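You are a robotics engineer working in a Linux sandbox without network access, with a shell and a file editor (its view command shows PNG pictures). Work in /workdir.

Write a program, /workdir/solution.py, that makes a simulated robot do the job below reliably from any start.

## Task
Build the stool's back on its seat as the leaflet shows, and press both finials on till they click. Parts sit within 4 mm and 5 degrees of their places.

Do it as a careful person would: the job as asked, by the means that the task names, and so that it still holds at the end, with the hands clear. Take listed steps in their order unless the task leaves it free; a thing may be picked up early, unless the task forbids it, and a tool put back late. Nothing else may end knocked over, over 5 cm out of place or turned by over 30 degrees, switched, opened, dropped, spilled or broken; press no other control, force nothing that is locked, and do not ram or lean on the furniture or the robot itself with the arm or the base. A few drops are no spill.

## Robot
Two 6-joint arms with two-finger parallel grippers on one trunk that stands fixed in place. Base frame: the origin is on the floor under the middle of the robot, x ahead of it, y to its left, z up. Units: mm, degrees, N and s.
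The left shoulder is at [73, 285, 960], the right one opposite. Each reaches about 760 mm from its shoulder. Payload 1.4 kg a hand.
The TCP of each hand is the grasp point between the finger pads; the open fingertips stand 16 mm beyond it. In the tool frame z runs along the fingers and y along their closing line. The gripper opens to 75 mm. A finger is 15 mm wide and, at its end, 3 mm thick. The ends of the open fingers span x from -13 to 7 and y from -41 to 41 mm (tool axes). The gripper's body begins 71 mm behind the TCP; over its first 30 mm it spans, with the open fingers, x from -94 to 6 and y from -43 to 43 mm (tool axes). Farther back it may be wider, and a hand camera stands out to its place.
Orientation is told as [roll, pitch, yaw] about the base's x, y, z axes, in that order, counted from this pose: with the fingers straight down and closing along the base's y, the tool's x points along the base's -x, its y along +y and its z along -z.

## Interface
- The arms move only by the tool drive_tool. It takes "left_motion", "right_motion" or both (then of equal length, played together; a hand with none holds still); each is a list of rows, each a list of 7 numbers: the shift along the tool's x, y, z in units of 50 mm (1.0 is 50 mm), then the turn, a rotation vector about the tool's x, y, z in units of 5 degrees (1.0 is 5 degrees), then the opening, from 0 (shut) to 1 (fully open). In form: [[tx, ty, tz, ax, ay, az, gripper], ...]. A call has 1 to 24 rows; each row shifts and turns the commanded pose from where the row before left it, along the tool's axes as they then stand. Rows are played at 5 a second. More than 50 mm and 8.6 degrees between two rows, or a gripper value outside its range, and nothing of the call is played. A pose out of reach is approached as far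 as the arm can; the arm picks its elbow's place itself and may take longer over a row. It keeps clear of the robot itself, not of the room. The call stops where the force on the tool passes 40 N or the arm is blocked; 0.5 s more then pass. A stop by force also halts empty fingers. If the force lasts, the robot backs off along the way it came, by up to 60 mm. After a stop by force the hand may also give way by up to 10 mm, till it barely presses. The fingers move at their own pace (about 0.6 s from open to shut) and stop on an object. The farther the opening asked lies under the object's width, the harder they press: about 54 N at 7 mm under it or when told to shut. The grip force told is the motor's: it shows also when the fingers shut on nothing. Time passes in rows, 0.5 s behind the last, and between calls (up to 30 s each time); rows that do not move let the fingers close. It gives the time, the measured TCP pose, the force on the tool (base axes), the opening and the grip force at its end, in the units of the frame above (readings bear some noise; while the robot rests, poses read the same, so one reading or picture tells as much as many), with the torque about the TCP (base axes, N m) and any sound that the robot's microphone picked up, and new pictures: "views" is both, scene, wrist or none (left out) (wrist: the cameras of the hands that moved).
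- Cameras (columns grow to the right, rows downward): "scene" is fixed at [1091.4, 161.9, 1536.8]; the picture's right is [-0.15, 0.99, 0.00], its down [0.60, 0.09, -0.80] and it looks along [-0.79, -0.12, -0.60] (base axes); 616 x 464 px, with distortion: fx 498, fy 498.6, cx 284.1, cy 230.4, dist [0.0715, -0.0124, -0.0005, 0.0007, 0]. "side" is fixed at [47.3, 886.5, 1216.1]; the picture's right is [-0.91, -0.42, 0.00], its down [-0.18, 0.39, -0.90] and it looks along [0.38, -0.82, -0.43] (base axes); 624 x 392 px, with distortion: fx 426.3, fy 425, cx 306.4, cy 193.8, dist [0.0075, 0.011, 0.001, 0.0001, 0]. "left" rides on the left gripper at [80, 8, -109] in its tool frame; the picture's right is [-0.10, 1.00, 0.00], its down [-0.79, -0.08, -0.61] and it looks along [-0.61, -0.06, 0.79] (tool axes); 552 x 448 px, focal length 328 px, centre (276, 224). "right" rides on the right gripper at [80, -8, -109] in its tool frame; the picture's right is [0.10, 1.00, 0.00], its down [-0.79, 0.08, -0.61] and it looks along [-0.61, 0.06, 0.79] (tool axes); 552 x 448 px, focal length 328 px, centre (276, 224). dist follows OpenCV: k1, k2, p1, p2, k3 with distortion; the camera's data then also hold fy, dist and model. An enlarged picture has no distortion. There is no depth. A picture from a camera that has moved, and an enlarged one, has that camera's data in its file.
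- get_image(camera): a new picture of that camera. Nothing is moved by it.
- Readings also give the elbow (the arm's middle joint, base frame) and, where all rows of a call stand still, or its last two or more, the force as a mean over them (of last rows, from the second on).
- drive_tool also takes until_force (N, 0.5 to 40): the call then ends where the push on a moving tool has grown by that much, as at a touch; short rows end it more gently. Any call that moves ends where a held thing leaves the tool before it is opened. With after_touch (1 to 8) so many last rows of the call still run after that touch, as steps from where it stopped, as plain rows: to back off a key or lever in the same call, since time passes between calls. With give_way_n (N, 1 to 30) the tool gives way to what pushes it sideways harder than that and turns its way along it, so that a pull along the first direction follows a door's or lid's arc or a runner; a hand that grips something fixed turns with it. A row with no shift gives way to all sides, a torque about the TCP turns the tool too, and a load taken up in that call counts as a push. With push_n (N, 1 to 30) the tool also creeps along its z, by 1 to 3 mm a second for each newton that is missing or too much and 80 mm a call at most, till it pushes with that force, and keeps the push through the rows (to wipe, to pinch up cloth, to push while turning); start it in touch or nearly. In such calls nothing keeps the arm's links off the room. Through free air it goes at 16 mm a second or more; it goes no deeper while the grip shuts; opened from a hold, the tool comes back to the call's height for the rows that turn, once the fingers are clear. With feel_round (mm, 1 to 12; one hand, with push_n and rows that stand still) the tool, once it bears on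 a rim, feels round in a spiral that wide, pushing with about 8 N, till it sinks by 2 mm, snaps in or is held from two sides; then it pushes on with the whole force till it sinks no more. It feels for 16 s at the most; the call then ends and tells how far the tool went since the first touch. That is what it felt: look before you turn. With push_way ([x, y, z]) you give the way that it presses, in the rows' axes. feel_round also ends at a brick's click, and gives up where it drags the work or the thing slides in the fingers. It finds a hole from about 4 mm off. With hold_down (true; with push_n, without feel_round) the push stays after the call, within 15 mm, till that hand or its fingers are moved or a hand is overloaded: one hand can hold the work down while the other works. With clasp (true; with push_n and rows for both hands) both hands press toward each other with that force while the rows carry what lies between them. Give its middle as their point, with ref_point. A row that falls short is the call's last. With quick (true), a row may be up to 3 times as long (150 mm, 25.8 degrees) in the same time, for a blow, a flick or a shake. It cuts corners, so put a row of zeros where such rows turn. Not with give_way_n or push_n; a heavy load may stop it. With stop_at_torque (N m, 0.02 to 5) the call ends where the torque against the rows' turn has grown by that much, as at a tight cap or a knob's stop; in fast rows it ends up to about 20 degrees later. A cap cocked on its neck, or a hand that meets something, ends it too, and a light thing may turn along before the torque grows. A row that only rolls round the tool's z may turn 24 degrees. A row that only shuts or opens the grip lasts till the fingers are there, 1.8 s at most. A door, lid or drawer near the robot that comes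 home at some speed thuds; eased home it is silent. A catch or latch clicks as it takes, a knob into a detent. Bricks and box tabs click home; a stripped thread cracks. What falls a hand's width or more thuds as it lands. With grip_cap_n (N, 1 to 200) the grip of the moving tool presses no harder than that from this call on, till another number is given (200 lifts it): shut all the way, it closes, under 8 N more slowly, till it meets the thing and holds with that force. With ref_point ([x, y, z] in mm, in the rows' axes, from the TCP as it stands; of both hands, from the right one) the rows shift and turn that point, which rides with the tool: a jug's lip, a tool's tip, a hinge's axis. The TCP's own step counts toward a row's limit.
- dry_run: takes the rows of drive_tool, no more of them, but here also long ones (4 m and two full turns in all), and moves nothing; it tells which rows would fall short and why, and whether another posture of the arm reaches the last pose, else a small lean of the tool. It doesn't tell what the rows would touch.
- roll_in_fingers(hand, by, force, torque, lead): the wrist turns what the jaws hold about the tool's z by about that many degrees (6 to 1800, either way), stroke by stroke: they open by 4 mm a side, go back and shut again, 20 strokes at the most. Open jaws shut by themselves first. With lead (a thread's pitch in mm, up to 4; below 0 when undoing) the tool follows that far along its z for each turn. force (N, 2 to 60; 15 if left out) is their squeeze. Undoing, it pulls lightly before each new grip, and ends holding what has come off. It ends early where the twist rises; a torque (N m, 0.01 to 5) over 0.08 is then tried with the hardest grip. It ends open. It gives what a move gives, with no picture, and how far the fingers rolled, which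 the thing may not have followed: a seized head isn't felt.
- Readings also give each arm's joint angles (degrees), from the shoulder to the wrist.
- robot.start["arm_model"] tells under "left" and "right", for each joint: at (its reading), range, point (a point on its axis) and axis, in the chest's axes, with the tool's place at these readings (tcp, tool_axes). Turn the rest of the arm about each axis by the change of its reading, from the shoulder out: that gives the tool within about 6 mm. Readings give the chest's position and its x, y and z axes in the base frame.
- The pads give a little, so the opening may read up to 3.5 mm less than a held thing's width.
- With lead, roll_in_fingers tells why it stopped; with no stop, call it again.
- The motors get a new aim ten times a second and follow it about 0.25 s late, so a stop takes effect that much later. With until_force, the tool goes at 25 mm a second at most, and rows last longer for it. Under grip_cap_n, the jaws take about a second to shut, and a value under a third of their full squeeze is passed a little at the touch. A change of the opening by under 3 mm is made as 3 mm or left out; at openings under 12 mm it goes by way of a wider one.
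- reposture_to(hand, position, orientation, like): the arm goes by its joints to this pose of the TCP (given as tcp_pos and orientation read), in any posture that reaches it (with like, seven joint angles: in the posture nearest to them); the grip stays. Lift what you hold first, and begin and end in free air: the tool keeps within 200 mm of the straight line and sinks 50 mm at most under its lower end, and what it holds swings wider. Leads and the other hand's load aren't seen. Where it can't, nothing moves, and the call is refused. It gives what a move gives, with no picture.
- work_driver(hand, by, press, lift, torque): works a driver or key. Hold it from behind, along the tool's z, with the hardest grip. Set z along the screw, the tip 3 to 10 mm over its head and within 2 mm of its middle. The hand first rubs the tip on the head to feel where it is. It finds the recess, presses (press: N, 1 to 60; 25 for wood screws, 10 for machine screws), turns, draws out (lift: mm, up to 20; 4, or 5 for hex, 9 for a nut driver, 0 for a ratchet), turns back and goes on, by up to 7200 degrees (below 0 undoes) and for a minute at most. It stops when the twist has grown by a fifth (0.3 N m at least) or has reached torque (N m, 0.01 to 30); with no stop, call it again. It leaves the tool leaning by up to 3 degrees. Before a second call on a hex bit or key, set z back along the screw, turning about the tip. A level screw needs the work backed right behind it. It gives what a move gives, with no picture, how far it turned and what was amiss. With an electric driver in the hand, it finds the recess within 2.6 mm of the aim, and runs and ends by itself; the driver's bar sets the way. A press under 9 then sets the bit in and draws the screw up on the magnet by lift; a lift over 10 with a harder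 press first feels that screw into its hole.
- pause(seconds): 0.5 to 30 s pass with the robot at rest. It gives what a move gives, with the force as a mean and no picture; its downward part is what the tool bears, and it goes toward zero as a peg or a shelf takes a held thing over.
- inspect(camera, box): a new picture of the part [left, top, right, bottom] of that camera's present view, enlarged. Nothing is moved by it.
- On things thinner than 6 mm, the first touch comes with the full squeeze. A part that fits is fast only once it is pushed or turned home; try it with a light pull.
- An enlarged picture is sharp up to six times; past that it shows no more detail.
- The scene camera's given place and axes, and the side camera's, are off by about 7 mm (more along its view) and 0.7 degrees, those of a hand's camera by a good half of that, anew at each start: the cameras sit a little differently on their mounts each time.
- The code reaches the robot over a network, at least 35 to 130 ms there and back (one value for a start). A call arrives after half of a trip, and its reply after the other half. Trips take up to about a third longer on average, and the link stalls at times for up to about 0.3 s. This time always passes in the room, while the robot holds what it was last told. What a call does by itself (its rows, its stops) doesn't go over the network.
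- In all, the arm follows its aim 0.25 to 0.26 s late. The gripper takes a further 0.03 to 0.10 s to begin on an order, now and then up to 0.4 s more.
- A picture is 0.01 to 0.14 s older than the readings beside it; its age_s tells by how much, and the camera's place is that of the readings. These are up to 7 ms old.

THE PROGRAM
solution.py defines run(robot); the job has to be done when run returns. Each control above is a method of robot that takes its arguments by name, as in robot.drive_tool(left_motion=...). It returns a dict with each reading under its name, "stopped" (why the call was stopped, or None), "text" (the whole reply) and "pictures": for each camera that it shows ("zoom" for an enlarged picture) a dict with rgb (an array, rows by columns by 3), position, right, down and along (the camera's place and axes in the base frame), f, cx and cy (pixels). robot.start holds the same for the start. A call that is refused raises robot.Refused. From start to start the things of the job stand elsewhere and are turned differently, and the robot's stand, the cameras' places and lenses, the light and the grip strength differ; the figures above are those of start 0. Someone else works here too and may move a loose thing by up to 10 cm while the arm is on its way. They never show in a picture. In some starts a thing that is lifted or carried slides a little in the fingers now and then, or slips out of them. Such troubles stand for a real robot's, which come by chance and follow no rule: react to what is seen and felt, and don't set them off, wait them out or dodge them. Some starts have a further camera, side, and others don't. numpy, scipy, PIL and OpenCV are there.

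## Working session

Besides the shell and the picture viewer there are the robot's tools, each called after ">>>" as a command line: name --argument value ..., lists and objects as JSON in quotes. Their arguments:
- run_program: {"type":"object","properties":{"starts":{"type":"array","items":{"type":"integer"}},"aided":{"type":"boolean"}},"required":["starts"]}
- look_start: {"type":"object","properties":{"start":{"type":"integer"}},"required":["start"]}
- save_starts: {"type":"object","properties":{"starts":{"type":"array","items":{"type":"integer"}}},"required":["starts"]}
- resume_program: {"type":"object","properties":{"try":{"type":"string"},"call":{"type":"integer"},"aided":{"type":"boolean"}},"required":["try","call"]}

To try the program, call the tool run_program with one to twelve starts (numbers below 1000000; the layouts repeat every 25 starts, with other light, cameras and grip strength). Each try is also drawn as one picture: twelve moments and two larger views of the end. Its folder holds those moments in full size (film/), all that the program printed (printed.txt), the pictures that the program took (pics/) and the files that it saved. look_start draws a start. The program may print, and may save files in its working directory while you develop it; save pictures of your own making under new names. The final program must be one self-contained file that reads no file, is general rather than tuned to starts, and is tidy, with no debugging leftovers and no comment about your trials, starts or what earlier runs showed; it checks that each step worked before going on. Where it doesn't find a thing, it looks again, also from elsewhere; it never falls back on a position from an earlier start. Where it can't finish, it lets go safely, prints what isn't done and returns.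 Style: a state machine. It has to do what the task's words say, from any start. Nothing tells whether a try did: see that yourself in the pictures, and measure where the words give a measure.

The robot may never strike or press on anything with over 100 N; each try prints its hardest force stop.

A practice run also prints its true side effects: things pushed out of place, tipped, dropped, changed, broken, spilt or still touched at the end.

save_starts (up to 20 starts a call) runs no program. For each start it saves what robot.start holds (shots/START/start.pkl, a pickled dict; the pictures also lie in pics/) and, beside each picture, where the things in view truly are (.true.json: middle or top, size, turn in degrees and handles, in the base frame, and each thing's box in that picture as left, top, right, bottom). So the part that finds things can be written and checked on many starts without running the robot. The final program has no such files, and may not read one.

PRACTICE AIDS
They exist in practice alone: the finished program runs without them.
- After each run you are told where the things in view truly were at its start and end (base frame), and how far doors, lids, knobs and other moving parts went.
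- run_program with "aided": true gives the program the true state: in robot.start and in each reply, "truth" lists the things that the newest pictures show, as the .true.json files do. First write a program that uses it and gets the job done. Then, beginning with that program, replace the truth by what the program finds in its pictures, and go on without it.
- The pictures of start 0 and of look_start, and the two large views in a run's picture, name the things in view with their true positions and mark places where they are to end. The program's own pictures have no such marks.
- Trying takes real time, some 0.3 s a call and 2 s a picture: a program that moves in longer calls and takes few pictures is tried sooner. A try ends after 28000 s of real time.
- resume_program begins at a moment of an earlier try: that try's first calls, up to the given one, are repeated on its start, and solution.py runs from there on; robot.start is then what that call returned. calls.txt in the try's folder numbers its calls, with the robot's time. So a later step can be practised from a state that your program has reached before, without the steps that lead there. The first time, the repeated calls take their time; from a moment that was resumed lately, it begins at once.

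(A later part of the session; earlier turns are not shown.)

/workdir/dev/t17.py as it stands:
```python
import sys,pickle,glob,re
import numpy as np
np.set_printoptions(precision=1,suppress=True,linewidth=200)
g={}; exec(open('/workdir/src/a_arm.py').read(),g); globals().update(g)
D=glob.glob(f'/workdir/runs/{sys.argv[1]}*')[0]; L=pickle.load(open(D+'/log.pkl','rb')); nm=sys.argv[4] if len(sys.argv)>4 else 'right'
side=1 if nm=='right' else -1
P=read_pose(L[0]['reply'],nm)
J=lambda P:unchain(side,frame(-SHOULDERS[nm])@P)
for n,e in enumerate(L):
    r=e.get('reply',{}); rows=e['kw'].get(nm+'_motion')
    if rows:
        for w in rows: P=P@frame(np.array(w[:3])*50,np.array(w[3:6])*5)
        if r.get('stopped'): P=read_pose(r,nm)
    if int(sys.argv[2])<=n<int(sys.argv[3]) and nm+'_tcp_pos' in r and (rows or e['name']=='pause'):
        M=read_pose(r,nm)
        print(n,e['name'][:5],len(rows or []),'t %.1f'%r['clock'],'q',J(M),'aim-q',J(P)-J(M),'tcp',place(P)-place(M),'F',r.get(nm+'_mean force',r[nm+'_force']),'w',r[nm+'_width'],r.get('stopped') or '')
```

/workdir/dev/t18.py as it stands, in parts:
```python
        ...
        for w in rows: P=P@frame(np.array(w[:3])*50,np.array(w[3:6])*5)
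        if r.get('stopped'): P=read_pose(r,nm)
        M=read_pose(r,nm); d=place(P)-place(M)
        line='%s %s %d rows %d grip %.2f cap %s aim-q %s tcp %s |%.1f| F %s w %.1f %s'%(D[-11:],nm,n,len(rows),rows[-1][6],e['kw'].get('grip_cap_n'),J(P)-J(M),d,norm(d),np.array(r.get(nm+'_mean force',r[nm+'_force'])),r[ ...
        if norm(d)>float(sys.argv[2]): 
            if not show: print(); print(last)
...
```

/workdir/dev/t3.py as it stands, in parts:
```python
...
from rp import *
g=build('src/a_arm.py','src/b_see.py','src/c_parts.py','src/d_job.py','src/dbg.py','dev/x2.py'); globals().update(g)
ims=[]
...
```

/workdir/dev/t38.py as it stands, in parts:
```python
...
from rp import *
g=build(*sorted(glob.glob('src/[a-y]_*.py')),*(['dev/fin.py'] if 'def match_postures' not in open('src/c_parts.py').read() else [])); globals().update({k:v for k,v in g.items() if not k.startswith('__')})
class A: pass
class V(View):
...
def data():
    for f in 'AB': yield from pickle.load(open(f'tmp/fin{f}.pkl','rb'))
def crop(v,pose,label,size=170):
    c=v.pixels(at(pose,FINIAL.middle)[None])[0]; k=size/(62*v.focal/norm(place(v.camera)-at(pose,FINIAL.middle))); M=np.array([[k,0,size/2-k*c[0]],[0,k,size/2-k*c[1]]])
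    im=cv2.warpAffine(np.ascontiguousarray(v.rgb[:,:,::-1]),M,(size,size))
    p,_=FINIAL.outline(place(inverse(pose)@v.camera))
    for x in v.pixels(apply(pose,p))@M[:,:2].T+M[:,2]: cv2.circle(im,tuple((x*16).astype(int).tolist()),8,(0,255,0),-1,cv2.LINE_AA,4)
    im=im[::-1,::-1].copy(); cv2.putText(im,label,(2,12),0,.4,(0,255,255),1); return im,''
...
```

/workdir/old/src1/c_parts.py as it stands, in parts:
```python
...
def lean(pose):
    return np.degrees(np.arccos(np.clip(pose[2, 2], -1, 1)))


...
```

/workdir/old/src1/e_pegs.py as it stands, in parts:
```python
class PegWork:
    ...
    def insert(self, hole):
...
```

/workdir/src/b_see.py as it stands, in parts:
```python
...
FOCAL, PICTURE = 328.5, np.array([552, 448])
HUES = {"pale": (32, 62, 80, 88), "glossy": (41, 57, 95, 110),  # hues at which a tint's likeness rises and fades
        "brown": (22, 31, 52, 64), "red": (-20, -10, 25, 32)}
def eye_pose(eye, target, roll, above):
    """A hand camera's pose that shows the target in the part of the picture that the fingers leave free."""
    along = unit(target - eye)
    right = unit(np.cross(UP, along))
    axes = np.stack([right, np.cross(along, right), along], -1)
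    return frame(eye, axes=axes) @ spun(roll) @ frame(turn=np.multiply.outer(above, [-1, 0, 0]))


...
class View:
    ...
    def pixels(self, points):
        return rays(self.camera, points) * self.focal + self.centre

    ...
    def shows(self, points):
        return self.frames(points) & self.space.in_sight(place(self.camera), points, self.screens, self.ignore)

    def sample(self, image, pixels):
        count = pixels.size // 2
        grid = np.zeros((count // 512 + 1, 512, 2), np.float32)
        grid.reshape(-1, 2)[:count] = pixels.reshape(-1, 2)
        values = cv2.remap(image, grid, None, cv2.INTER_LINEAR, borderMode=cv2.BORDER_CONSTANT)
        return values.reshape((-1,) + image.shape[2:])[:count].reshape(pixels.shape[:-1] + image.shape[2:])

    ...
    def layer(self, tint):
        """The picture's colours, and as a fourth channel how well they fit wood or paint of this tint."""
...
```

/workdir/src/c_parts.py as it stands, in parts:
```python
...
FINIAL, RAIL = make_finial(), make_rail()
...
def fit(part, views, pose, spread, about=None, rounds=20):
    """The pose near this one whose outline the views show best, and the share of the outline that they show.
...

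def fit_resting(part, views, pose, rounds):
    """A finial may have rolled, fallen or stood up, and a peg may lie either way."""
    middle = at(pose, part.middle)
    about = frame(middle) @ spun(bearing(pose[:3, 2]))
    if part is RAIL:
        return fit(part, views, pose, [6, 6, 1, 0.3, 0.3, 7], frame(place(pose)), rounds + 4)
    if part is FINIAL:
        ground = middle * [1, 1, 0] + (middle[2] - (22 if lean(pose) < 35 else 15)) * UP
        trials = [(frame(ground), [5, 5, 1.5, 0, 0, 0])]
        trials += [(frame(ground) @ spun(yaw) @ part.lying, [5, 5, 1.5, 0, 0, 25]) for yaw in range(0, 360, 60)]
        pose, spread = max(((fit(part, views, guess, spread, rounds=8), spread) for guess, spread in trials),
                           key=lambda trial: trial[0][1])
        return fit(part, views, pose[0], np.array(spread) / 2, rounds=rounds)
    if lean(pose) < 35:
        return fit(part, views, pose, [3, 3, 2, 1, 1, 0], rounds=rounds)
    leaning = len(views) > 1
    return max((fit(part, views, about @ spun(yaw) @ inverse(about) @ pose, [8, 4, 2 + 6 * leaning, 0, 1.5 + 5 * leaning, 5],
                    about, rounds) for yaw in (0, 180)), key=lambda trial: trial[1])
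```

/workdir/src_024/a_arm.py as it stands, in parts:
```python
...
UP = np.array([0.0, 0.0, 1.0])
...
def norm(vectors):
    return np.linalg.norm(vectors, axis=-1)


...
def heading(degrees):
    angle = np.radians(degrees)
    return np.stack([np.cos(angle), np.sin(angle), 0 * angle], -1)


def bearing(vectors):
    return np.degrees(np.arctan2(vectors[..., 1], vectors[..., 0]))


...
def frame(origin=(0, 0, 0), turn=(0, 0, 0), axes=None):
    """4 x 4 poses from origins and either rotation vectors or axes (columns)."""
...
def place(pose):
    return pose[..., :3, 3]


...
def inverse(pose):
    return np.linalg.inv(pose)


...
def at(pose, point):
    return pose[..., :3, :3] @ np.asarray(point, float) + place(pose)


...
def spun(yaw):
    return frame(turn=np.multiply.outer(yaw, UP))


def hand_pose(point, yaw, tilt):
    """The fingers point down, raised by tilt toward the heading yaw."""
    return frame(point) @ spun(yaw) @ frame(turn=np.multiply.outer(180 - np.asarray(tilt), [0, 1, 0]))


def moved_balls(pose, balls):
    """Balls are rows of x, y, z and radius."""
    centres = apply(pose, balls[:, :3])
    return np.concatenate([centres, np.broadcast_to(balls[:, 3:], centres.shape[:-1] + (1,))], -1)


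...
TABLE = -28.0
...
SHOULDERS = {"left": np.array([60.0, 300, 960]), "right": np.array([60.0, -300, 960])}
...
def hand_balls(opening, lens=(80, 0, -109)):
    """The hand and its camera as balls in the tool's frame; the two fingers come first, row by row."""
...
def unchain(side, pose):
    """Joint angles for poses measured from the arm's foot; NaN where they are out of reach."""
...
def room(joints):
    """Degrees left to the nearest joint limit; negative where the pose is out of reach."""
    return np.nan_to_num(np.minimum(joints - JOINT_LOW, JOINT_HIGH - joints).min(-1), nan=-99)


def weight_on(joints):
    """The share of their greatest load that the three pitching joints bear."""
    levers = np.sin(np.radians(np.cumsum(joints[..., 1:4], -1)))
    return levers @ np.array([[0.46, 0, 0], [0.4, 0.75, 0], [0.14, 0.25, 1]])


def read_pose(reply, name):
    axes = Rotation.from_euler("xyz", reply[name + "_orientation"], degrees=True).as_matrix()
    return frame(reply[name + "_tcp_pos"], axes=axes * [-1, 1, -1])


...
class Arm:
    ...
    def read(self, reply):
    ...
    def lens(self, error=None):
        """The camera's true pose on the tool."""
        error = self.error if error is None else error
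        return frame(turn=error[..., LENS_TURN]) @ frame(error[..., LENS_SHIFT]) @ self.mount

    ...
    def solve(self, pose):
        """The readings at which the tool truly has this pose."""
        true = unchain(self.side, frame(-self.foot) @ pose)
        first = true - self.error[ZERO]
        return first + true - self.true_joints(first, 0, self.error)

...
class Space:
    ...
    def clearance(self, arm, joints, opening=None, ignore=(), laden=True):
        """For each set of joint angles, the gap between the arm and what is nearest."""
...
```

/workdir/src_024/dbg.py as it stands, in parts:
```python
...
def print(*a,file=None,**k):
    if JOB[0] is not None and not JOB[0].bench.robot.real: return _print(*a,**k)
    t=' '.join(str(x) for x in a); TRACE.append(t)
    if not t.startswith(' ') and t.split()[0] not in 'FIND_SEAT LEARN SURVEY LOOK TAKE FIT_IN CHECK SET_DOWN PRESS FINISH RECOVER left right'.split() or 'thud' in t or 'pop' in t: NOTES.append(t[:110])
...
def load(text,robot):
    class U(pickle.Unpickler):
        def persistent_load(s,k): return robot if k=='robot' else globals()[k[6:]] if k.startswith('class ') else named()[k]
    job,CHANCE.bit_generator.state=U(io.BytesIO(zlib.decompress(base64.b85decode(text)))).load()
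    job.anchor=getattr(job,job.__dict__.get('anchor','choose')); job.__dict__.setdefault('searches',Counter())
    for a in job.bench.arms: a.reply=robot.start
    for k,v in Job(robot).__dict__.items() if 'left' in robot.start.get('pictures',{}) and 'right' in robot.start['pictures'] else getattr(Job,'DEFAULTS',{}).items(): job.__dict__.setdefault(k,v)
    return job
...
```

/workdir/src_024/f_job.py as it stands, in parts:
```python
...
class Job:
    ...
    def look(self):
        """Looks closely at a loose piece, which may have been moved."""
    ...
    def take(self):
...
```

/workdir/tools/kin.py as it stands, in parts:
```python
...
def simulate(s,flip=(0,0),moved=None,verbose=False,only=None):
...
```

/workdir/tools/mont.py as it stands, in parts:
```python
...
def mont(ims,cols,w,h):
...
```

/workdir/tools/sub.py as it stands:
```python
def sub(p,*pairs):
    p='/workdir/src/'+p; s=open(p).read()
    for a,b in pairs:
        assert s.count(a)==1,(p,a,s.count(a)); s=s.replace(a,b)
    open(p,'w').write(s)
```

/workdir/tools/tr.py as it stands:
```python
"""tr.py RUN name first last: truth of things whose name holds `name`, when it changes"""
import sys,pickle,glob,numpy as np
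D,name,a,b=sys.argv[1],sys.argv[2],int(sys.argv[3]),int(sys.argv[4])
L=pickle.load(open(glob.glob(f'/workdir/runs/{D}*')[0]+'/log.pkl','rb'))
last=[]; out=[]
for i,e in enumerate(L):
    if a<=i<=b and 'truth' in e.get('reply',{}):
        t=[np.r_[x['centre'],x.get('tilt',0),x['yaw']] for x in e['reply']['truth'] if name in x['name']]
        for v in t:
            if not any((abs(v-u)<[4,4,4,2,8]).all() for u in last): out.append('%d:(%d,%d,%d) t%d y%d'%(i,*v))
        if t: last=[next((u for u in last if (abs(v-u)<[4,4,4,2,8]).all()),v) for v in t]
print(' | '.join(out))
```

```bash
cd /workdir && python dev/t17.py 024_start20 335 344; grep -A3 "^TAKE.*finial" runs/022_start19/trace.txt runs/022_start20/trace.txt -h | cut -c1-170 | head -40; python - <<'E'
import pickle
s=pickle.load(open('shots/0/start.pkl','rb'))
for j in s['arm_model']['right']['joints'] if isinstance(s['arm_model']['right'],dict) and 'joints' in s['arm_model']['right'] else [s['arm_model']['right']]: print(j)
E
```

```text
336 drive 8 t 756.7 q [ -4.8  65.   62.    7.   61.9 -19.9] aim-q [-0.1  2.1 -2.7 -0.8 -1.8  0.4] tcp [ 8.   3.1 -1.9] F [-8.3, 0.2, 2.4] w 56.0 
337 pause 0 t 758.4 q [ -4.8  65.1  61.7   6.6  61.3 -19.9] aim-q [-0.1  2.1 -2.4 -0.5 -1.1  0.4] tcp [ 6.1  1.5 -4.5] F [-8.75, 1.02, 1.94] w 56.0 
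339 drive 9 t 761.2 q [ -3.1  76.7  44.6  11.2  61.7 -18.4] aim-q [ 0.3  2.4 -3.1  1.6  0.4  0.4] tcp [  0.3   3.2 -10.2] F [-10.94, 0.65, 1.76] w 56.0 
340 drive 14 t 764.6 q [ -2.7  81.7  36.   14.7  61.9 -18.2] aim-q [ 0.5  2.8 -4.   2.   0.9  0.6] tcp [  0.3   3.4 -10.2] F [-11.22, 0.38, 2.44] w 56.0 
341 drive 14 t 768.1 q [ -2.4  81.7  36.4  14.7  62.4 -17.8] aim-q [ 0.3  3.3 -5.   2.6  0.5  0.3] tcp [  0.4   2.6 -10.8] F [-11.24, 0.02, 2.45] w 56.0 
342 drive 3 t 769.7 q [ -2.4  81.8  36.   14.9  62.7 -17.6] aim-q [ 0.3  3.2 -4.6  2.4  0.3  0.1] tcp [ -0.5   2.5 -11.8] F [-10.34, 0.13, 2.23] w 0.0 
343 pause 0 t 771.4 q [ -2.4  81.9  35.9  15.   62.7 -17.7] aim-q [ 0.3  3.1 -4.4  2.3  0.3  0.2] tcp [ -0.5   2.3 -11.8] F [-10.11, 0.09, 2.08] w 0.0 
{'at': [-53.92, 1.26, 0.0, 104.99, 73.23, 90.13, -53.26], 'range': [[-148.0, 173.0], [-88.0, 118.0], [0.0, 0.0], [2.0, 175.0], [-88.0, 88.0], [2.0, 178.0], [-118.0, 118.0]], 'point': [[60.0, -300.0, -40.9], [71.8, -316.1, 0.0], [71.8, -316.1, 0.0], [75.2, -320.9, 263.9], [223.6, -524.5, 253.0], [247.3, -557.0, 179.3], [224.1, -525.4, 143.7]], 'axis': [[0.0, 0.0, 1.0], [0.8082, 0.5889, 0.0], [0.0, 0.0, 0.0], [0.8082, 0.5889, 0.0], [0.8082, 0.5889, 0.0], [-0.5889, 0.8081, -0.009], [0.0035, -0.0086, -1.0]], 'slides': [False, False, False, False, False, False, False], 'tcp': [180.6, -526.0, 12.5], 'tool_axes': [[-0.9999, 0.0115, -0.0036], [0.0116, 0.9999, -0.0085], [0.0035, -0.0086, -1.0]]}grep: runs/022_start19/trace.txt: No such file or directory
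grep: runs/022_start20/trace.txt: No such file or directory
```

```bash
cd /workdir && cat > dev/t41.py <<'E'
import sys,pickle,glob,re
import numpy as np
np.set_printoptions(precision=2,suppress=True,linewidth=200)
g={}; exec(open('/workdir/src/a_arm.py').read(),g); globals().update(g)
for run in sys.argv[1:]:
  D=glob.glob(f'/workdir/runs/{run}*')[0]; L=pickle.load(open(D+'/log.pkl','rb'))
  for nm in('right','left'):
    side=1 if nm=='right' else -1
    P=P0=read_pose(L[0]['reply'],nm); J=lambda P:unchain(side,frame(-SHOULDERS[nm])@P); A=[];B=[]; last=J(P); ev=[]
    for n,e in enumerate(L):
        r=e.get('reply',{}); rows=e['kw'].get(nm+'_motion')
        if rows:
            for w in rows: P=P@frame(np.array(w[:3])*50,np.array(w[3:6])*5)
            if r.get('stopped') or 'out of reach' in r.get('text',''): ev.append(n); break
        if rows and len(rows)==14:
            q=J(read_pose(r,nm)); a=J(P); c=frame(place(P0))
            Js=np.array([(J(c@frame(d[:3],d[3:])@inverse(c)@P)-a)/0.01 for d in 0.01*np.eye(6)]).T
            W=np.insert(np.diag(weight_on(q)),[0,3,3],0,0)
            A.append(np.c_[-Js,np.diag(np.sign(a-q)),W]); B.append(a-q)
    if len(A)<8: print(run,nm,len(A),ev); continue
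    A=np.vstack(A);B=np.hstack(B); x=np.linalg.lstsq(np.vstack([A,np.diag([.02]*3+[.1]*12)]),np.r_[B,np.zeros(15)],rcond=None)[0]
    print(run,nm,len(B)//6,ev,'E',x[:6],'fric',x[6:12],'sag',x[12:],'rms %.2f'%(A@x-B).std(),'start',L[0]['reply'][nm+'_orientation'])
E
python dev/t41.py 024_start20 024_start4 024_start5 024_start110 024_start116
```

```text
024_start20 right 24 [] E [-3.6   0.3  -0.66 -0.04  0.1  -0.23] fric [0.27 1.44 0.64 0.87 0.76 0.49] sag [-0.3   0.77 -0.73] rms 0.33 start [-0.3, 0.2, -0.5]
024_start20 left 12 [] E [-1.22 -0.92  3.35 -0.17 -0.27 -0.11] fric [0.36 0.98 0.65 0.58 0.63 0.55] sag [-0.47 -0.63  0.6 ] rms 0.23 start [0.2, -0.5, -0.7]
024_start4 right 21 [] E [ 0.6  -4.66 -1.23  0.12  1.29 -0.37] fric [-0.54  2.03  1.17  1.08  0.06  0.81] sag [-0.31  0.79  0.25] rms 0.63 start [0.2, 0.6, -0.6]
024_start4 left 7 []
024_start5 right 26 [] E [-0.21  1.23  2.91 -0.09 -0.03 -0.02] fric [0.17 1.4  0.58 0.37 0.56 0.6 ] sag [ 0.59 -0.68 -0.22] rms 0.47 start [-0.7, -0.3, -0.7]
024_start5 left 3 [172]
024_start110 right 4 [90]
024_start110 left 12 [] E [ 1.36  0.15 -2.86  0.09  0.25 -0.07] fric [0.23 1.51 0.47 0.79 0.69 0.7 ] sag [ 0.29 -0.42 -0.13] rms 0.32 start [0.3, -0.6, -0.8]
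024_start116 right 2 [91]
024_start116 left 9 [] E [-0.49  0.11 -2.36  0.05  0.1  -0.43] fric [0.57 1.25 0.59 0.68 0.49 0.51] sag [ 0.62 -0.21 -0.4 ] rms 0.29 start [-0.6, 0.3, -0.7]
```

```bash
cd /workdir && python - <<'E'
s=open('dev/t41.py').read()
s=s.replace("""            if r.get('stopped') or 'out of reach' in r.get('text',''): ev.append(n); break
        if rows and len(rows)==14:""","""            if r.get('stopped'): P=read_pose(r,nm)
        if e['name']=='reposture_to' and e['kw']['hand']==nm:
            ev.append(n); P=read_pose({nm+'_tcp_pos':e['kw']['position'],nm+'_orientation':e['kw']['orientation']} if MODE else r,nm)
        if rows and len(rows)==14 and ev:""").replace("for run in sys.argv[1:]:","MODE=int(sys.argv[1])\nfor run in sys.argv[2:]:").replace("print(run,nm,len(A),ev); continue","continue").replace("ev,'E'","len(ev),'E'")
open('dev/t42.py','w').write(s)
E
for m in 1 0; do python dev/t42.py $m 024_start110 024_start116 024_start108 024_start109 024_start107 024_start114 024_start112 024_start5 | cut -c1-170; echo; done
```

```text
024_start110 right 35 2 E [ 1.23 -0.8  -1.39  0.    0.08 -0.  ] fric [0.22 1.37 0.83 0.88 0.72 0.47] sag [ 0.29 -0.47  0.12] rms 0.38 start [-0.3, 0.2, -0.6]
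024_start116 right 24 2 E [ 0.33 -1.47 -1.18  0.24  0.06  0.15] fric [0.32 1.57 0.7  0.55 0.57 0.56] sag [-0.76  0.18 -0.55] rms 0.38 start [-0.9, 0.1, -0.7]
024_start108 right 21 2 E [-0.04 -1.37 -0.85  0.    0.34 -0.02] fric [0.32 1.41 0.79 0.7  0.6  0.45] sag [-0.11  0.04 -0.4 ] rms 0.35 start [-0.2, 0.1, 0.8]
024_start109 right 39 3 E [ 2.37  0.77 -3.89 -0.52  0.9   0.  ] fric [0.21 1.91 0.7  1.05 0.58 0.42] sag [ 3.22 -1.53  0.51] rms 0.61 start [0.7, 0.1, 0.3]

024_start110 right 35 2 E [ 1.31 -0.74 -1.56  0.03  0.05  0.01] fric [0.21 1.33 0.85 0.89 0.72 0.46] sag [ 0.31 -0.48  0.29] rms 0.39 start [-0.3, 0.2, -0.6]
024_start116 right 24 2 E [ 0.09 -1.33 -1.67  0.24  0.06  0.04] fric [0.26 1.62 0.64 0.56 0.59 0.57] sag [-0.64  0.27 -0.6 ] rms 0.39 start [-0.9, 0.1, -0.7]
024_start108 right 21 2 E [-0.42 -1.01 -0.75  0.03  0.26  0.02] fric [0.31 1.43 0.76 0.77 0.6  0.46] sag [-0.29  0.2  -0.38] rms 0.34 start [-0.2, 0.1, 0.8]
024_start109 right 39 3 E [ 2.4   0.84 -3.94 -0.53  0.87  0.  ] fric [0.21 1.92 0.71 1.05 0.63 0.43] sag [ 3.21 -1.51  0.47] rms 0.61 start [0.7, 0.1, 0.3]
```

```bash
cd /workdir && cat > dev/t43.py <<'E'
import sys; sys.path.insert(0,'/workdir/tools')
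import kin, numpy as np
np.set_printoptions(precision=0,suppress=True,linewidth=200)
real=kin.build
def build(*a):
    g=real(*a); g['Job'].run=lambda s,st:None; return g
kin.build=build
job,g=kin.simulate(20,(0,0)); globals().update({k:v for k,v in g.items() if k[0]!='_'})
arm=job.bench.right; sp=job.space; sp.things={}
for dist in (645,660,677,690,700):
    m=arm.foot*[1,1,0]+[dist,0,TABLE+15]
    print('dist',dist)
    for depth in (4,8):
      for head in (0,20):
        tilts=np.arange(30,64,3.); H=hand_pose(m,head,tilts)@frame([0,0,-depth])
        J=arm.solve(np.array([H,frame(45*UP)@H,H@frame([0,0,-50])])); r=room(J).min(0); G=np.full(len(H),-99.)
        G[r>0]=sp.clearance(arm,J[:,r>0],56,laden=False).min(0)
        print('  d',depth,'h',head,' '.join('t%d:e%.0f,g%.0f'%(t,e,x) for t,e,x in zip(tilts,J[0,:,2],G) if x>-20))
B=hand_balls(56,place(arm.lens()))
for t in (45,50,55,60):
    b=moved_balls(hand_pose(15*UP,0,t)@frame([0,0,-4]),B); h=b[:,2]-b[:,3]; k=np.argsort(h)[:60]; print(t,[(B[i,:3].round().tolist(),round(h[i])) for i in k if B[i,1]>=-8.5][:5])
E
python dev/t43.py | cut -c1-220
```

```text
20 (0, 0) placed 0  t 7 cpu 0 
dist 645
  d 4 h 0 t39:e37,g11 t42:e47,g4 t45:e55,g-4 t48:e61,g-11 t51:e66,g-19 t60:e78,g-18
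  d 4 h 20 t42:e41,g13 t45:e49,g14 t48:e56,g14 t51:e61,g6 t54:e66,g-1 t57:e70,g-9 t60:e73,g-16
  d 8 h 0 t39:e40,g14 t42:e49,g7 t45:e57,g-1 t48:e63,g-8 t51:e68,g-16 t60:e79,g-20
  d 8 h 20 t39:e31,g22 t42:e43,g22 t45:e51,g22 t48:e57,g17 t51:e63,g9 t54:e67,g1 t57:e71,g-7 t60:e75,g-14
dist 660
  d 4 h 0 t42:e33,g4 t45:e44,g-4 t48:e52,g-11 t51:e58,g-19 t60:e71,g-18
  d 4 h 20 t45:e36,g14 t48:e45,g14 t51:e52,g6 t54:e58,g-1 t57:e62,g-9 t60:e66,g-16
  d 8 h 0 t42:e36,g7 t45:e46,g-1 t48:e54,g-8 t51:e60,g-16 t60:e73,g-20
  d 8 h 20 t45:e39,g22 t48:e47,g17 t51:e54,g9 t54:e59,g1 t57:e64,g-7 t60:e68,g-14
dist 677
  d 4 h 0 t48:e38,g-11 t51:e47,g-19 t60:e63,g-18
  d 4 h 20 t48:e25,g14 t51:e38,g6 t54:e46,g-1 t57:e52,g-9 t60:e57,g-16
  d 8 h 0 t45:e27,g-1 t48:e41,g-8 t51:e49,g-16 t60:e65,g-20
  d 8 h 20 t48:e30,g17 t51:e41,g9 t54:e49,g1 t57:e54,g-7 t60:e59,g-14
dist 690
  d 4 h 0 t51:e34,g-9 t54:e44,g-9 t57:e50,g-9 t60:e55,g-16
  d 4 h 20 t54:e33,g-1 t57:e42,g-9 t60:e48,g-16
  d 8 h 0 t51:e38,g-12 t54:e46,g-12 t57:e53,g-12 t60:e58,g-14
  d 8 h 20 t51:e23,g9 t54:e37,g1 t57:e45,g-7 t60:e51,g-14
dist 700
  d 4 h 0 t54:e33,g-1 t57:e42,g-9 t60:e49,g-16
  d 4 h 20 t57:e31,g-9 t60:e40,g-16
  d 8 h 0 t51:e22,g-2 t54:e37,g-2 t57:e45,g-7 t60:e51,g-14
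  d 8 h 20 t54:e20,g1 t57:e35,g-7 t60:e43,g-14
45 [([3.0, 30.0, 13.0], 5), ([-3.0, 30.0, 13.0], 9), ([3.0, 30.0, 2.0], 12), ([-9.0, 30.0, 7.0], 17), ([84.0, -8.0, -113.0], 21)]
50 [([3.0, 30.0, 13.0], 5), ([84.0, -8.0, -113.0], 9), ([-3.0, 30.0, 13.0], 10), ([3.0, 30.0, 2.0], 11), ([-9.0, 30.0, 7.0], 18)]
55 [([84.0, -8.0, -113.0], -4), ([3.0, 30.0, 13.0], 5), ([-3.0, 30.0, 13.0], 10), ([3.0, 30.0, 2.0], 11), ([-9.0, 30.0, 7.0], 19)]
60 [([84.0, -8.0, -113.0], -16), ([3.0, 30.0, 13.0], 6), ([3.0, 30.0, 2.0], 11), ([-3.0, 30.0, 13.0], 11), ([2.0, 32.0, -12.0], 18)]
```

```bash
cd /workdir && PYTHONPATH=tools python - <<'E'
from sub import sub
sub('b_see.py',('''HUES = {"pale": (32, 62, 80, 88), "glossy": (41, 57, 95, 110),''','''HUES = {"pale": (32, 62, 80, 88), "glossy": (32, 62, 95, 110),'''))
s=open('src/c_parts.py').read()
a=s.index('def fit_resting(')
s=s[:a]+'''def fit_resting(part, views, pose, rounds):
    """A peg may lie either way round; with two views, a peg or the rail may also lean on something."""
    middle, leaning = at(pose, part.middle), len(views) > 1
    about = frame(middle) @ spun(bearing(pose[:3, 2]))
    if part is FINIAL:
        return fit_finial(views, pose, rounds)
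    if part is RAIL:
        return fit(part, views, pose, [6, 6, 1, 0.3, 0.3, 7], frame(place(pose)), rounds + 4)
    if lean(pose) < 35:
        return fit(part, views, pose, [3, 3, 2, 1, 1, 0], rounds=rounds)
    return max((fit(part, views, about @ spun(yaw) @ inverse(about) @ pose, [8, 4, 2 + 6 * leaning, 0, 1.5 + 5 * leaning, 5],
                    about, rounds) for yaw in (0, 180)), key=lambda trial: trial[1])


POSTURES = np.concatenate([spun(np.linspace(0, 360, int(30 * np.sin(np.radians(tilt))) + 1, endpoint=False))
                           @ frame(turn=[0, tilt, 0]) for tilt in np.r_[0, np.linspace(79, 180, 8)]])


def match_postures(view, middle, reach=16, half=28):
    """How well the view shows a finial in each of the POSTURES near middle, and where its ball then is."""
    eye = place(view.camera)
    axes = eye_pose(eye, middle, 0, 0)[:3, :3]
    offsets = np.stack(np.meshgrid(*[np.arange(-half - reach, half + reach + 1.0)] * 2), -1)
    points = middle + offsets @ axes[:, :2].T
    red, _, _, likeness = cv2.split(view.sample(view.layer(FINIAL.tint), view.pixels(points)))
    shown = view.shows(points[::3, ::3].reshape(-1, 3)).reshape(len(points[::3]), -1).astype(np.float32)
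    telling = cv2.resize(shown, red.shape) * np.clip((red - 30) / 25, 0, 1)
    wood, light = np.clip((likeness - 0.58) / 0.2, -1, 1) * telling - 0.15, np.log(red + 12)

    def shape(pose, rings, angles=np.arange(0, 360, 20)):
        """The filled outline of rings round the finial's axis, each given by its height and radius."""
        rim = np.vstack([height * UP + radius * heading(angles) - FINIAL.middle for height, radius in rings])
        rim = rim @ pose[:3, :3].T @ axes
        rim = cv2.convexHull((16 * (rim[:, :2] / (1 + rim[:, 2:] / norm(middle - eye)) + half)).astype(np.int32))
        return cv2.fillConvexPoly(np.zeros((2 * half + 1,) * 2, np.uint8), rim, 255, cv2.LINE_AA, 4) / np.float32(255)

    def mean_light(mask):
        return cv2.matchTemplate(light, mask / mask.sum(), cv2.TM_CCORR)

    ball = np.clip(15.3 - norm(offsets[reach:-reach, reach:-reach]), 0, 1).astype(np.float32)
    scores, middles = [], []
    for pose in POSTURES:
        match = cv2.matchTemplate(wood, np.maximum(ball, shape(pose, [(0, 10.5), (4, 10.5), (11, 8.5)])), cv2.TM_CCORR)
        facing = pose[:3, 2] @ axes[:, 2] - 0.2
        if facing > 0:  # then its bore shows, darker than all sides of its underside
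            sides = [mean_light(shape(pose, [(0, 7), (0, 9)], side + np.array([-25, 0, 25]))) for side in (0, 90, 180, 270)]
            match += 80 * facing * np.clip((np.min(sides, 0) - mean_light(shape(pose, [(0, 3.5)]))) / 0.2 - 0.5, -1, 1)
        row, column = np.unravel_index(match.argmax(), match.shape)
        scores.append(match.max())
        middles.append(points[row + half, column + half])
    return np.array(scores), np.array(middles)


def fit_finial(views, pose, rounds):
    """A finial stands or lies, and may rarely rest on its ball; it may have rolled since it had this pose."""
    middle, tilts = at(pose, FINIAL.middle), lean(POSTURES)
    matches = [match_postures(view, middle) for view in views]
    best = np.argmax(sum(scores for scores, _ in matches) - 25 * (tilts > 80))
    height = middle[2] + 7 * (int(tilts[best] < 35) - int(lean(pose) < 35))
    fits = []
    for view, (_, middles) in zip(views, matches):
        sight = middles[best] - place(view.camera)
        spot = middles[best] + sight * (height - middles[best, 2]) / sight[2]
        fits.append(fit(FINIAL, [view], frame(spot) @ POSTURES[best] @ frame(-FINIAL.middle), [1.2, 1.2, 0, 0, 0, 3], rounds=rounds))
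    return max(fits, key=lambda pair: pair[1])
'''
open('src/c_parts.py','w').write(s)
E
cat > dev/t44.py <<'E'
import sys; sys.path.insert(0,'/workdir/dev')
from t38 import *
ims=[]; Q=[]; t0=time.time()
for i,d in enumerate(data()):
    if d['state']!=sys.argv[1]: continue
    V_=[V(x) for x in d['views']]
    if d['state']=='fit_in':
        if d['tilt'] is None or d['tilt']>10: continue
        out=[]
        for tint in('pale','glossy'):
            FINIAL.tint=tint; p,q=fit(FINIAL,V_,d['pose'],[3.7,3.7,3.7,4,4,0]); out.append('%s %s l%.0f q%.2f'%(tint,at(p,FINIAL.middle).round(1),lean(p),q))
        print(i,d['run'],*out); continue
    p,q=fit_finial(V_,d['pose'],20); Q.append((i,round(q,2),round(d['fit'][1],2)))
    bad=d['tilt'] is not None and abs(d['tilt']-lean(p))>20; old=np.degrees(np.arccos(np.clip(d['fit'][0][:3,2]@p[:3,2],-1,1)))
    if bad or q<0.7 or (old>30 and d['state']=='take'): ims.append(crop(V_[0],p,'%d %s t%s L%d q%.2f o%d'%(i,'BAD'*int(bad),d['tilt'],lean(p),q,old),200))
if Q: print(np.percentile([q for _,q,_ in Q],[10,25,50,75]),np.percentile([q for _,_,q in Q],[10,25,50,75]),(time.time()-t0)/len(Q)); cv2.imwrite(f'tmp/{sys.argv[1]}.png',mont(ims[:48],8,200,200))
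E
export OMP_NUM_THREADS=1; rm -f tmp/a.png; (python dev/t44.py look; python dev/t44.py fit_in) & python dev/t44.py take; wait;  python -c "
import cv2,numpy as np
cv2.imwrite('tmp/a.png',np.vstack([cv2.imread('tmp/look.png'),cv2.imread('tmp/take.png')]))"
```

```text
[0.77  0.805 0.86  0.92 ] [0.62  0.765 0.83  0.88 ] 2.516024608238071
[0.84 0.88 0.92 0.93] [0.655 0.74  0.87  0.91 ] 2.6064295118505303
24 024_start108 pale [  50.1 -119.4  220.1] l2 q0.92 glossy [  50.  -119.3  220.2] l2 q0.92
40 024_start110 pale [ 48.9 119.2 217.9] l1 q0.91 glossy [ 49.3 119.3 217.9] l2 q0.92
58 024_start110 pale [  52.1 -120.2  203. ] l4 q0.82 glossy [  52.4 -120.4  203.1] l2 q0.84
63 024_start114 pale [ 49.8 122.6 225.3] l1 q0.91 glossy [ 49.7 122.4 225.4] l1 q0.86
68 024_start114 pale [  48.8 -122.1  217. ] l0 q0.73 glossy [  48.8 -122.1  217. ] l0 q0.74
76 024_start20 pale [ 46.6 119.2 221. ] l2 q0.89 glossy [ 46.8 119.6 221.2] l2 q0.86
98 024_start5 pale [ 47.  117.2 218.5] l1 q0.83 glossy [ 47.1 117.2 218.5] l2 q0.86
103 024_start5 pale [  47.5 -116.2  227.6] l1 q0.84 glossy [  47.3 -116.3  227.7] l1 q0.83
108 024_start107 pale [ 44.7 123.4 223.1] l1 q0.77 glossy [ 44.8 123.5 223. ] l1 q0.75
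113 024_start107 pale [  45.4 -114.6  220.3] l2 q0.76 glossy [  45.5 -114.8  220.3] l3 q0.71
118 024_start109 pale [ 49.4 121.2 219.1] l1 q0.82 glossy [ 48.9 121.3 219.5] l2 q0.80
123 024_start109 pale [  44.1 -119.7  223.5] l1 q0.78 glossy [  44.1 -120.   223.5] l0 q0.79
130 024_start116 pale [ 48.7 122.2 220.2] l1 q0.89 glossy [ 48.6 122.1 220.7] l1 q0.88
135 024_start116 pale [  51.  -118.7  225.9] l1 q0.79 glossy [  51.  -118.7  225.8] l1 q0.79
140 024_start4 pale [ 51.5 119.2 211.6] l1 q0.92 glossy [ 51.9 119.1 211.3] l2 q0.89
145 024_start4 pale [  47.9 -118.3  218.8] l1 q0.84 glossy [  48.1 -118.5  218.7] l0 q0.82
```

View /workdir/tmp/a.png

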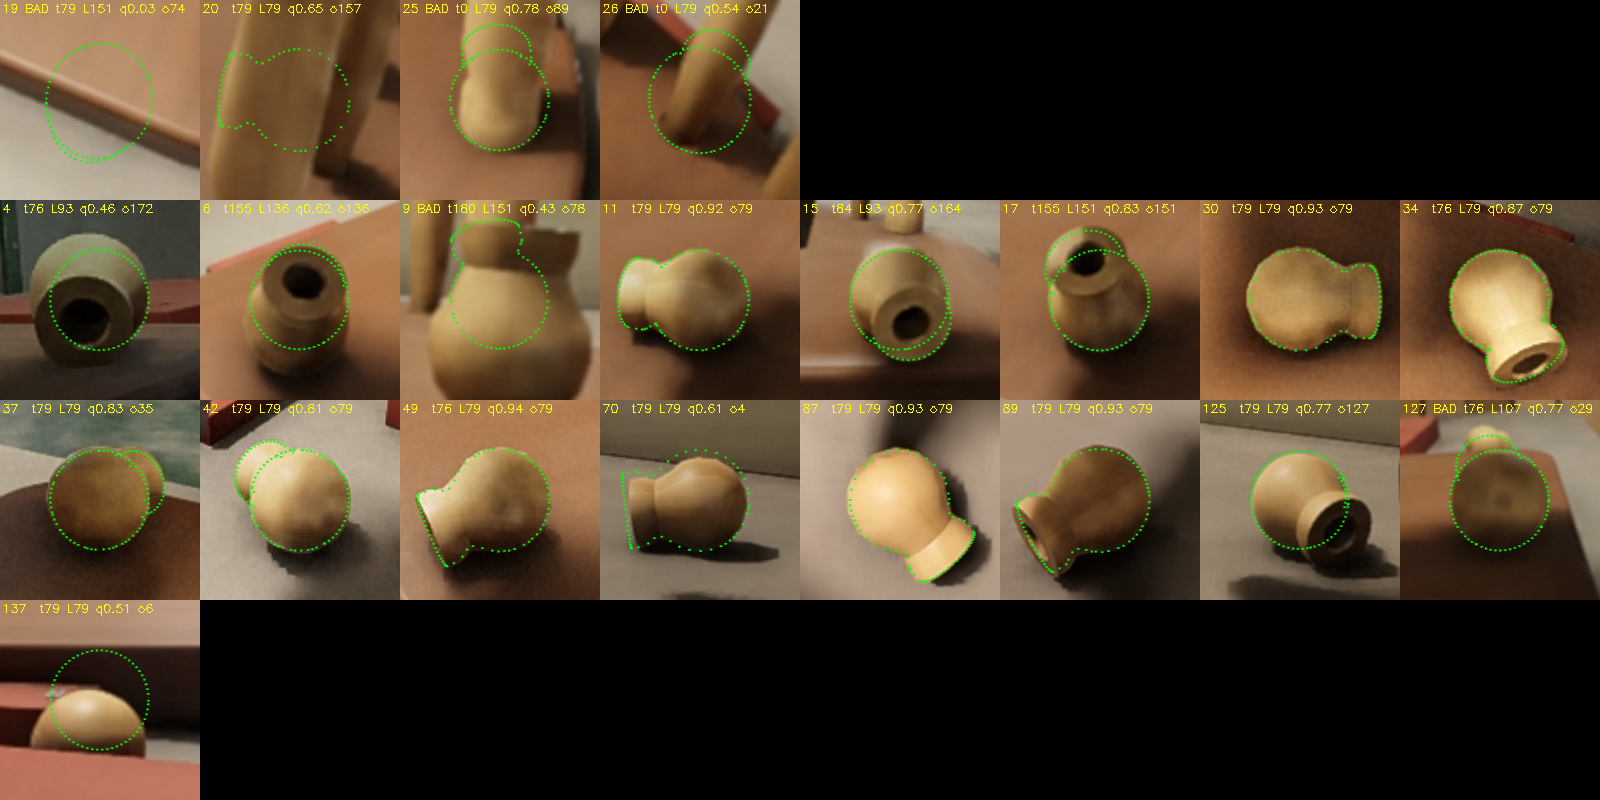

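```bash
cd /workdir && python - <<'E'
import pickle,glob
for D in sorted(glob.glob('runs/0*')):
    try: L=pickle.load(open(D+'/log.pkl','rb'))
    except Exception: continue
    ev=[(i,e['reply']['stopped'][:40]) for i,e in enumerate(L) if 'reply' in e and e['reply'].get('stopped') and 'left the' in e['reply']['stopped']]
    if ev or len(L)>300: print(D[5:],len(L),ev)
E
python tools/tr.py 024_start114 finial 330 460; grep -B8 -A3 "left the" runs/024_start114/trace.txt | cut -c1-150
```

```text
020_start0 663 [(528, 'stopped in row 6 (right hand): the held ')]
020_start11 562 []
020_start18 462 []
020_start2 346 []
020_start5 572 [(487, 'stopped in row 14 (right hand): the held')]
021_start1 480 []
022_start0 417 []
022_start1 471 []
022_start13 442 []
022_start19 488 []
022_start2 419 []
022_start20 485 []
022_start3 442 []
022_start4 939 []
022_start5 579 []
022_start6 458 []
024_start107 431 []
024_start108 787 []
024_start109 527 []
024_start110 760 []
024_start112 460 [(311, 'stopped in row 16 (left hand): the held ')]
024_start114 426 [(382, 'stopped in row 16 (left hand): the held ')]
024_start116 431 []
024_start20 455 []
024_start4 490 []
024_start5 546 []
330:(341,-56,786) t0 y129 | 330:(368,-159,754) t79 y-56 | 350:(341,-55,828) t0 y129 | 351:(501,172,991) t1 y166 | 357:(501,174,963) t1 y166 | 361:(501,173,967) t1 y166 | 364:(501,173,950) t1 y166 | 380:(374,-157,754) t80 y-11 | 381:(371,-153,790) t78 y-15 | 382:(357,29,787) t1 y-65 | 401:(357,27,826) t1 y-65 | 402:(500,-72,980) t0 y-80 | 408:(503,-78,960) t1 y-80 | 413:(498,-72,966) t3 y-79 | 416:(498,-73,950) t1 y-80
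   lean 0 tcp [-1.6 -0.4 -1. ] turn [-0.1  0.3 -0.1] F [-3.7  0.8 -3.1] w 28.1
   release: off [-1.  -0.1  0.3] lean 0.2@107 yaw -7.3 F [-3.7  0.8 -3.1] w 28.1
LOOK #369 t=836 
   fit finial #372 r [ -74.7 -226.2  -16.9] moved [-0.4  0.1  0.1] lean 79.0@123 yaw 123.3 q 0.93
TAKE #372 t=841 left finial no. 11 at [ -86.5 -208.1  -12.8] cost 36 tilt 41 head -71 -> (array([-112.,   35.,   22.]), 0)
   fit finial #377 l [ -70.5 -227.4  -17. ] moved [ 4.1 -1.2 -0. ] lean 79.0@123 yaw 123.3 q 0.90
   approach left 1 miss [0.5 1.  2.7] bias [ 0.1 -0.  -0.1  0.   0.   0.1]
SET_DOWN #381 t=868 
STOPPED 382 stopped in row 16 (left hand): the held thing left the tool; the commanded pose is now the measured one
the left arm was stopped: stopped in row 16 (left hand): the held thing left the tool; the commanded pose is now the measured one
RECOVER #382 t=872 
SEARCH #385 t=878 
LOOK #388 t=884 
```

```bash
cd /workdir && grep -B62 "spindle 4 does not" runs/024_start109/trace.txt | grep -v "^   fit group" | cut -c1-150 | head -30; echo ...; grep -A14 "spindle 4 does not" runs/024_start109/trace.txt | cut -c1-150; echo; grep -B10 -A6 "STOPPED 172" runs/024_start5/trace.txt | cut -c1-190; echo; grep -B16 -A22 "rail does not sit" runs/024_start4/trace.txt | grep -v "fit group"| cut -c1-150
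```

```text
LEARN #3 t=4 
left 7 zero [-0.2  0.4 -0.2  2.6  0.3  1.7] foot [-335.7  201.2  190.6] lens [-3.6  3.2  3.1 -0.2 -0.   0. ] sag [-0.3 -0.2  0.2] white [115.6  99.4  
right 6 zero [-1.1  0.5  0.4  1.4  0.6 -1.3] foot [-344.5 -392.9  194.5] lens [ 2.5  1.6 -0.2 -0.4 -0.2 -0.1] sag [-0.3 -0.4  0.1] white [111.1 100.6 
SURVEY #43 t=71 
  boxes [('block 0', -49.0, -417.0, 141.0, -227.0), ('block 1', -92.0, -178.0, -38.0, -169.0), ('block 2', -113.0, -193.0, -95.0, -169.0)]
   pos [ 116.4 -391.1] pos [ 115.6 -252.5] spi [ 115.3 -322.2] spi [ -24.3 -252.4] spi [  45.8 -252.2] spi [ -23.1 -322.4] spi [  46.1 -391.7] spi [  
TAKE #64 t=108 left spindle no. 4 at [ -24.3 -252.4   60.6] cost 5 tilt 54 head -52 -> spindle 6
   fit spindle #69 l [ -17.  -254.7  -18.3] moved [ 0.7 -1.1  0.2] lean 0.7@109 yaw 0.2 q 0.72
   approach left 2 miss [-0.4 -0.7 -0.5] bias [ 0.  -0.1 -0.2  0.2  0.1  0. ]
FIT_IN #74 t=166 
   fit spindle #80 lr [84.9 97.8 20.1] moved [-0.7 -1.  -0.2] lean 0.5@36 yaw -14.9 q 0.87
   approach left 3 miss [-0.6 -0.3 -0.7] bias [-0.1 -0.4 -0.  -0.3 -0.  -0. ]
   fit spindle #85 lr [ 87.9 100.5   6.6] moved [1.3 0.7 0.8] lean 0.1@-146 yaw -15.0 q 0.86
   approach left 3 miss [-0.9  0.4 -0. ] bias [-0.2 -0.4 -0.1 -0.3 -0.2 -0.2]
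   fit spindle #90 lr [ 85.7 100.2   5.5] moved [ 0.4 -0.4 -0.6] lean 0.7@-23 yaw -14.9 q 0.87
   sink: tcp off [ 0.1 -0.1  0.1] turn [-0.2 -0.2 -0.1] F [-0.2  0.2  4.2] w 16.3
CHECK #91 t=204 
   release: off [ 0.1 -0.   0.1] lean 0.3@137 yaw -15.1 F [-0.2  0.2  4.2] w 16.3
   fit spindle #95 lr [ 87.6  99.  -19.2] moved [-0.1 -0.6  0.8] lean 0.7@-174 yaw -15.0 q 0.95
TAKE #95 t=209 right spindle no. 7 at [  46.1 -391.7   60.6] cost 7 tilt 58 head 15 -> spindle 5
   fit spindle #98 r [  41.5 -391.5  -30.3] moved [ 0.2  0.  -0.1] lean 0.8@70 yaw -0.8 q 0.74
   approach right 2 miss [-0.2 -0.2 -1.4] bias [ 0.2 -0.3  0.  -0.4  0.2  0. ]
FIT_IN #103 t=240 
   fit spindle #111 rl [117.   66.2  29.4] moved [1.5 2.2 3.3] lean 0.8@-119 yaw 52.7 q 0.74
   approach right 3 miss [-0.6  0.1 -1.4] bias [ 0.1  0.   0.1 -0.4  0.1  0. ]
   fit spindle #116 rl [114.7  64.1   4.5] moved [ 0.1 -0.5  0.7] lean 0.0@-117 yaw 52.3 q 0.76
   sink: tcp off [-1.3 -0.1  0.2] turn [-0.   0.1 -0. ] F [-3.7 -4.1  4.4] w 16.3
CHECK #117 t=273 
   release: off [-1.3 -0.1  0.2] lean 0.1@8 yaw 52.5 F [-3.7 -4.1  4.4] w 16.3
 SHORT 118 right row 1 (row 1: the arm can't take that pose from this posture; short by 0.0 mm and 3.0 degrees)
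...
the spindle 4 does not go in
RECOVER #191 t=438 
FIT_IN #194 t=446 
the spindle cannot be put there as it is held
RECOVER #194 t=446 
SET_DOWN #197 t=452 
   release: off [ -8.6 -10.7   4.8] lean 93.0@0 yaw -156.8 F [3.1 2.4 5.5] w 15.7
LOOK #206 t=476 
   fit spindle #214 ll [-130.1  -68.2   13.7] moved [ -6.6 -12.9   0.8] lean 93.0@0 yaw -179.9 q 0.86
   fit spindle #214 ll [ 29.2 -67.9   4.8] moved [-14.3 -14.    0.1] lean 87.5@-179 yaw -179.6 q 0.76
TAKE #214 t=491 left spindle no. 5 at [-46.6 -67.9   9.3] cost 34 tilt -15 head 0 -> spindle 4
   fit spindle #217 l [-134.4  -66.    14.6] moved [-4.2  2.4  1. ] lean 92.9@0 yaw -178.0 q 0.93
   approach left 1 miss [ 0.5 -1.3  0.3] bias [-0.  -0.1  0.1  0.   0.2  0.1]
FIT_IN #221 t=509 
   fit spindle #227 lr [131.3  21.2  21.3] moved [ 1.9 -0.6 -0.5] lean 1.8@174 yaw 0.2 q 0.91

FIT_IN #149 t=364 
   fit spindle #155 lr [80.6 97.3 22. ] moved [ 1.9 -2.9  1.6] lean 4.2@-14 yaw -22.3 q 0.81
   approach left 3 miss [-1.   0.3 -0. ] bias [ 0.  -0.3  0.1 -0.7  0.1  0.1]
   fit spindle #160 lr [ 87.2 100.6   6.5] moved [0.6 1.  0.5] lean 0.2@115 yaw -22.9 q 0.81
   sink: tcp off [11.9 -5.1 15.2] turn [-1.8 -3.8 -0.1] F [-0.4  0.   5.1] w 16.5
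   approach left 1 miss [ 0.6  0.4 -0.4] bias [ 0.  -0.4  0.2 -0.6  0.1  0.1]
   fit spindle #166 lr [ 82.2 102.6   3.9] moved [-0.8  1.9 -1.9] lean 2.8@-11 yaw -22.6 q 0.58
   fit spindle #166 lr [ 69.2 108.8   9.4] moved [ 6.1 -1.  -0.5] lean 18.1@-22 yaw -22.6 q 0.91
   approach left 3 miss [-1.8  1.1 -0.6] bias [ 0.  -0.2 -0.4 -0.6 -0.2  0. ]
   fit spindle #171 lr [ 86.  100.5   5.4] moved [ 0.9 -0.3  0. ] lean 0.2@-55 yaw -22.4 q 0.92
STOPPED 172 stopped in row 8 (left hand): the force on the tool passed its limit at 48 N (the readings are from after the stop); the commanded pose is now the measured one
the left arm was stopped: stopped in row 8 (left hand): the force on the tool passed its limit at 48 N (the readings are from after the stop); the commanded pose is now the measured one
RECOVER #172 t=412 
FIT_IN #175 t=418 
   fit spindle #181 lr [87.1 99.5 24.5] moved [-1.3  0.4 -0.3] lean 0.1@136 yaw -59.9 q 0.90
   approach left 2 miss [ 0.1 -0.  -0.9] bias [-0.1 -0.5  0.2 -0.9 -0.2  0.1]
   fit spindle #185 lr [ 86.5 101.2   4.6] moved [-0.6  1.9  0.2] lean 0.8@1 yaw -59.9 q 0.92

   fit rail #293 l [-93.5 429.7 -28.9] moved [-2.4 -1.9 -1. ] lean 0.1@-18 yaw 43.3 q 0.89
   approach left 1 miss [-0.6 -1.1  1.2] bias [ 0.  -0.   0.3 -0.5  0.  -0.2]
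FIT_IN #297 t=723 
   fit rail #303 lr [  3.9   2.  184.1] moved [6.1 1.6 0.4] lean 4.4@-29 yaw 2.7 q 0.75
   approach left 3 miss [ -1.4   1.3 -10.5] [-1.4  1.3 -8.3] bias [-0.  -1.5  0.9 -1.4 -0.9  0.4]
   fit rail #308 lr [ -0.9   0.5 171.3] moved [ 0.5 -1.2  0.2] lean 1.2@-43 yaw -0.3 q 0.73
   sink: tcp off [ 1.6 -2.4 10.6] turn [-1.1 -0.9 -0. ] F [5.3 0.2 6.9] w 30.4
CHECK #309 t=760 
   release: off [ 1.6 -2.4 12. ] lean 1.4@130 yaw -0.0 F [5.3 0.2 6.9] w 30.4
   fit rail #313 lr [ -2.4   1.6 137.5] moved [-2.5  1.3  8.1] lean 2.9@97 yaw -0.7 q 0.75
the rail does not sit right
RECOVER #313 t=766 
LOOK #314 t=772 
   fit rail #319 l [  3.7   5.3 137.8] moved [6.  7.2 0.3] lean 3.0@99 yaw 1.6 q 0.87
TAKE #319 t=783 left rail no. 9 at [ 92.1   8.5 154.4] cost 9 tilt 37 head -48 -> rail
   fit rail #322 l [ -4.9   2.7 137.4] moved [-8.7 -5.6  0.4] lean 3.7@103 yaw -0.5 q 0.81
   approach left 2 miss [ 1.7 -0.1 -0.2] bias [ 0.1 -0.8  0.9 -0.5  0.2  0.3]
FIT_IN #327 t=805 
   fit rail #333 lr [  4.2  -0.5 198.3] moved [ 3.6  1.6 -1.6] lean 1.5@-44 yaw 3.3 q 0.69
   approach left 3 miss [-1.6  2.  -6.8] [-2.   2.  -4.8] bias [ 0.1 -1.5  1.  -1.5 -0.8  0.5]
   fit rail #338 lr [  0.8   1.6 176.7] moved [2.7 0.2 1.3] lean 1.4@-23 yaw 0.4 q 0.71
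   approach left 2 miss [ 0.1  0.4 -2.5] [-0.2  0.4 -2.1] bias [ 0.1 -1.5  0.8 -1.4 -0.9  0.5]
   fit rail #342 lr [  0.1   0.5 177.4] moved [-0.   0.   0.1] lean 0.1@169 yaw -0.1 q 0.71
   sink: tcp off [-1.1  0.5  0.2] turn [0.1 0.2 0.3] F [0.3 0.6 1.3] w 30.4
CHECK #343 t=848 
   release: off [-0.6  0.5  0.2] lean 0.3@-14 yaw 0.3 F [0.3 0.6 1.3] w 30.4
```

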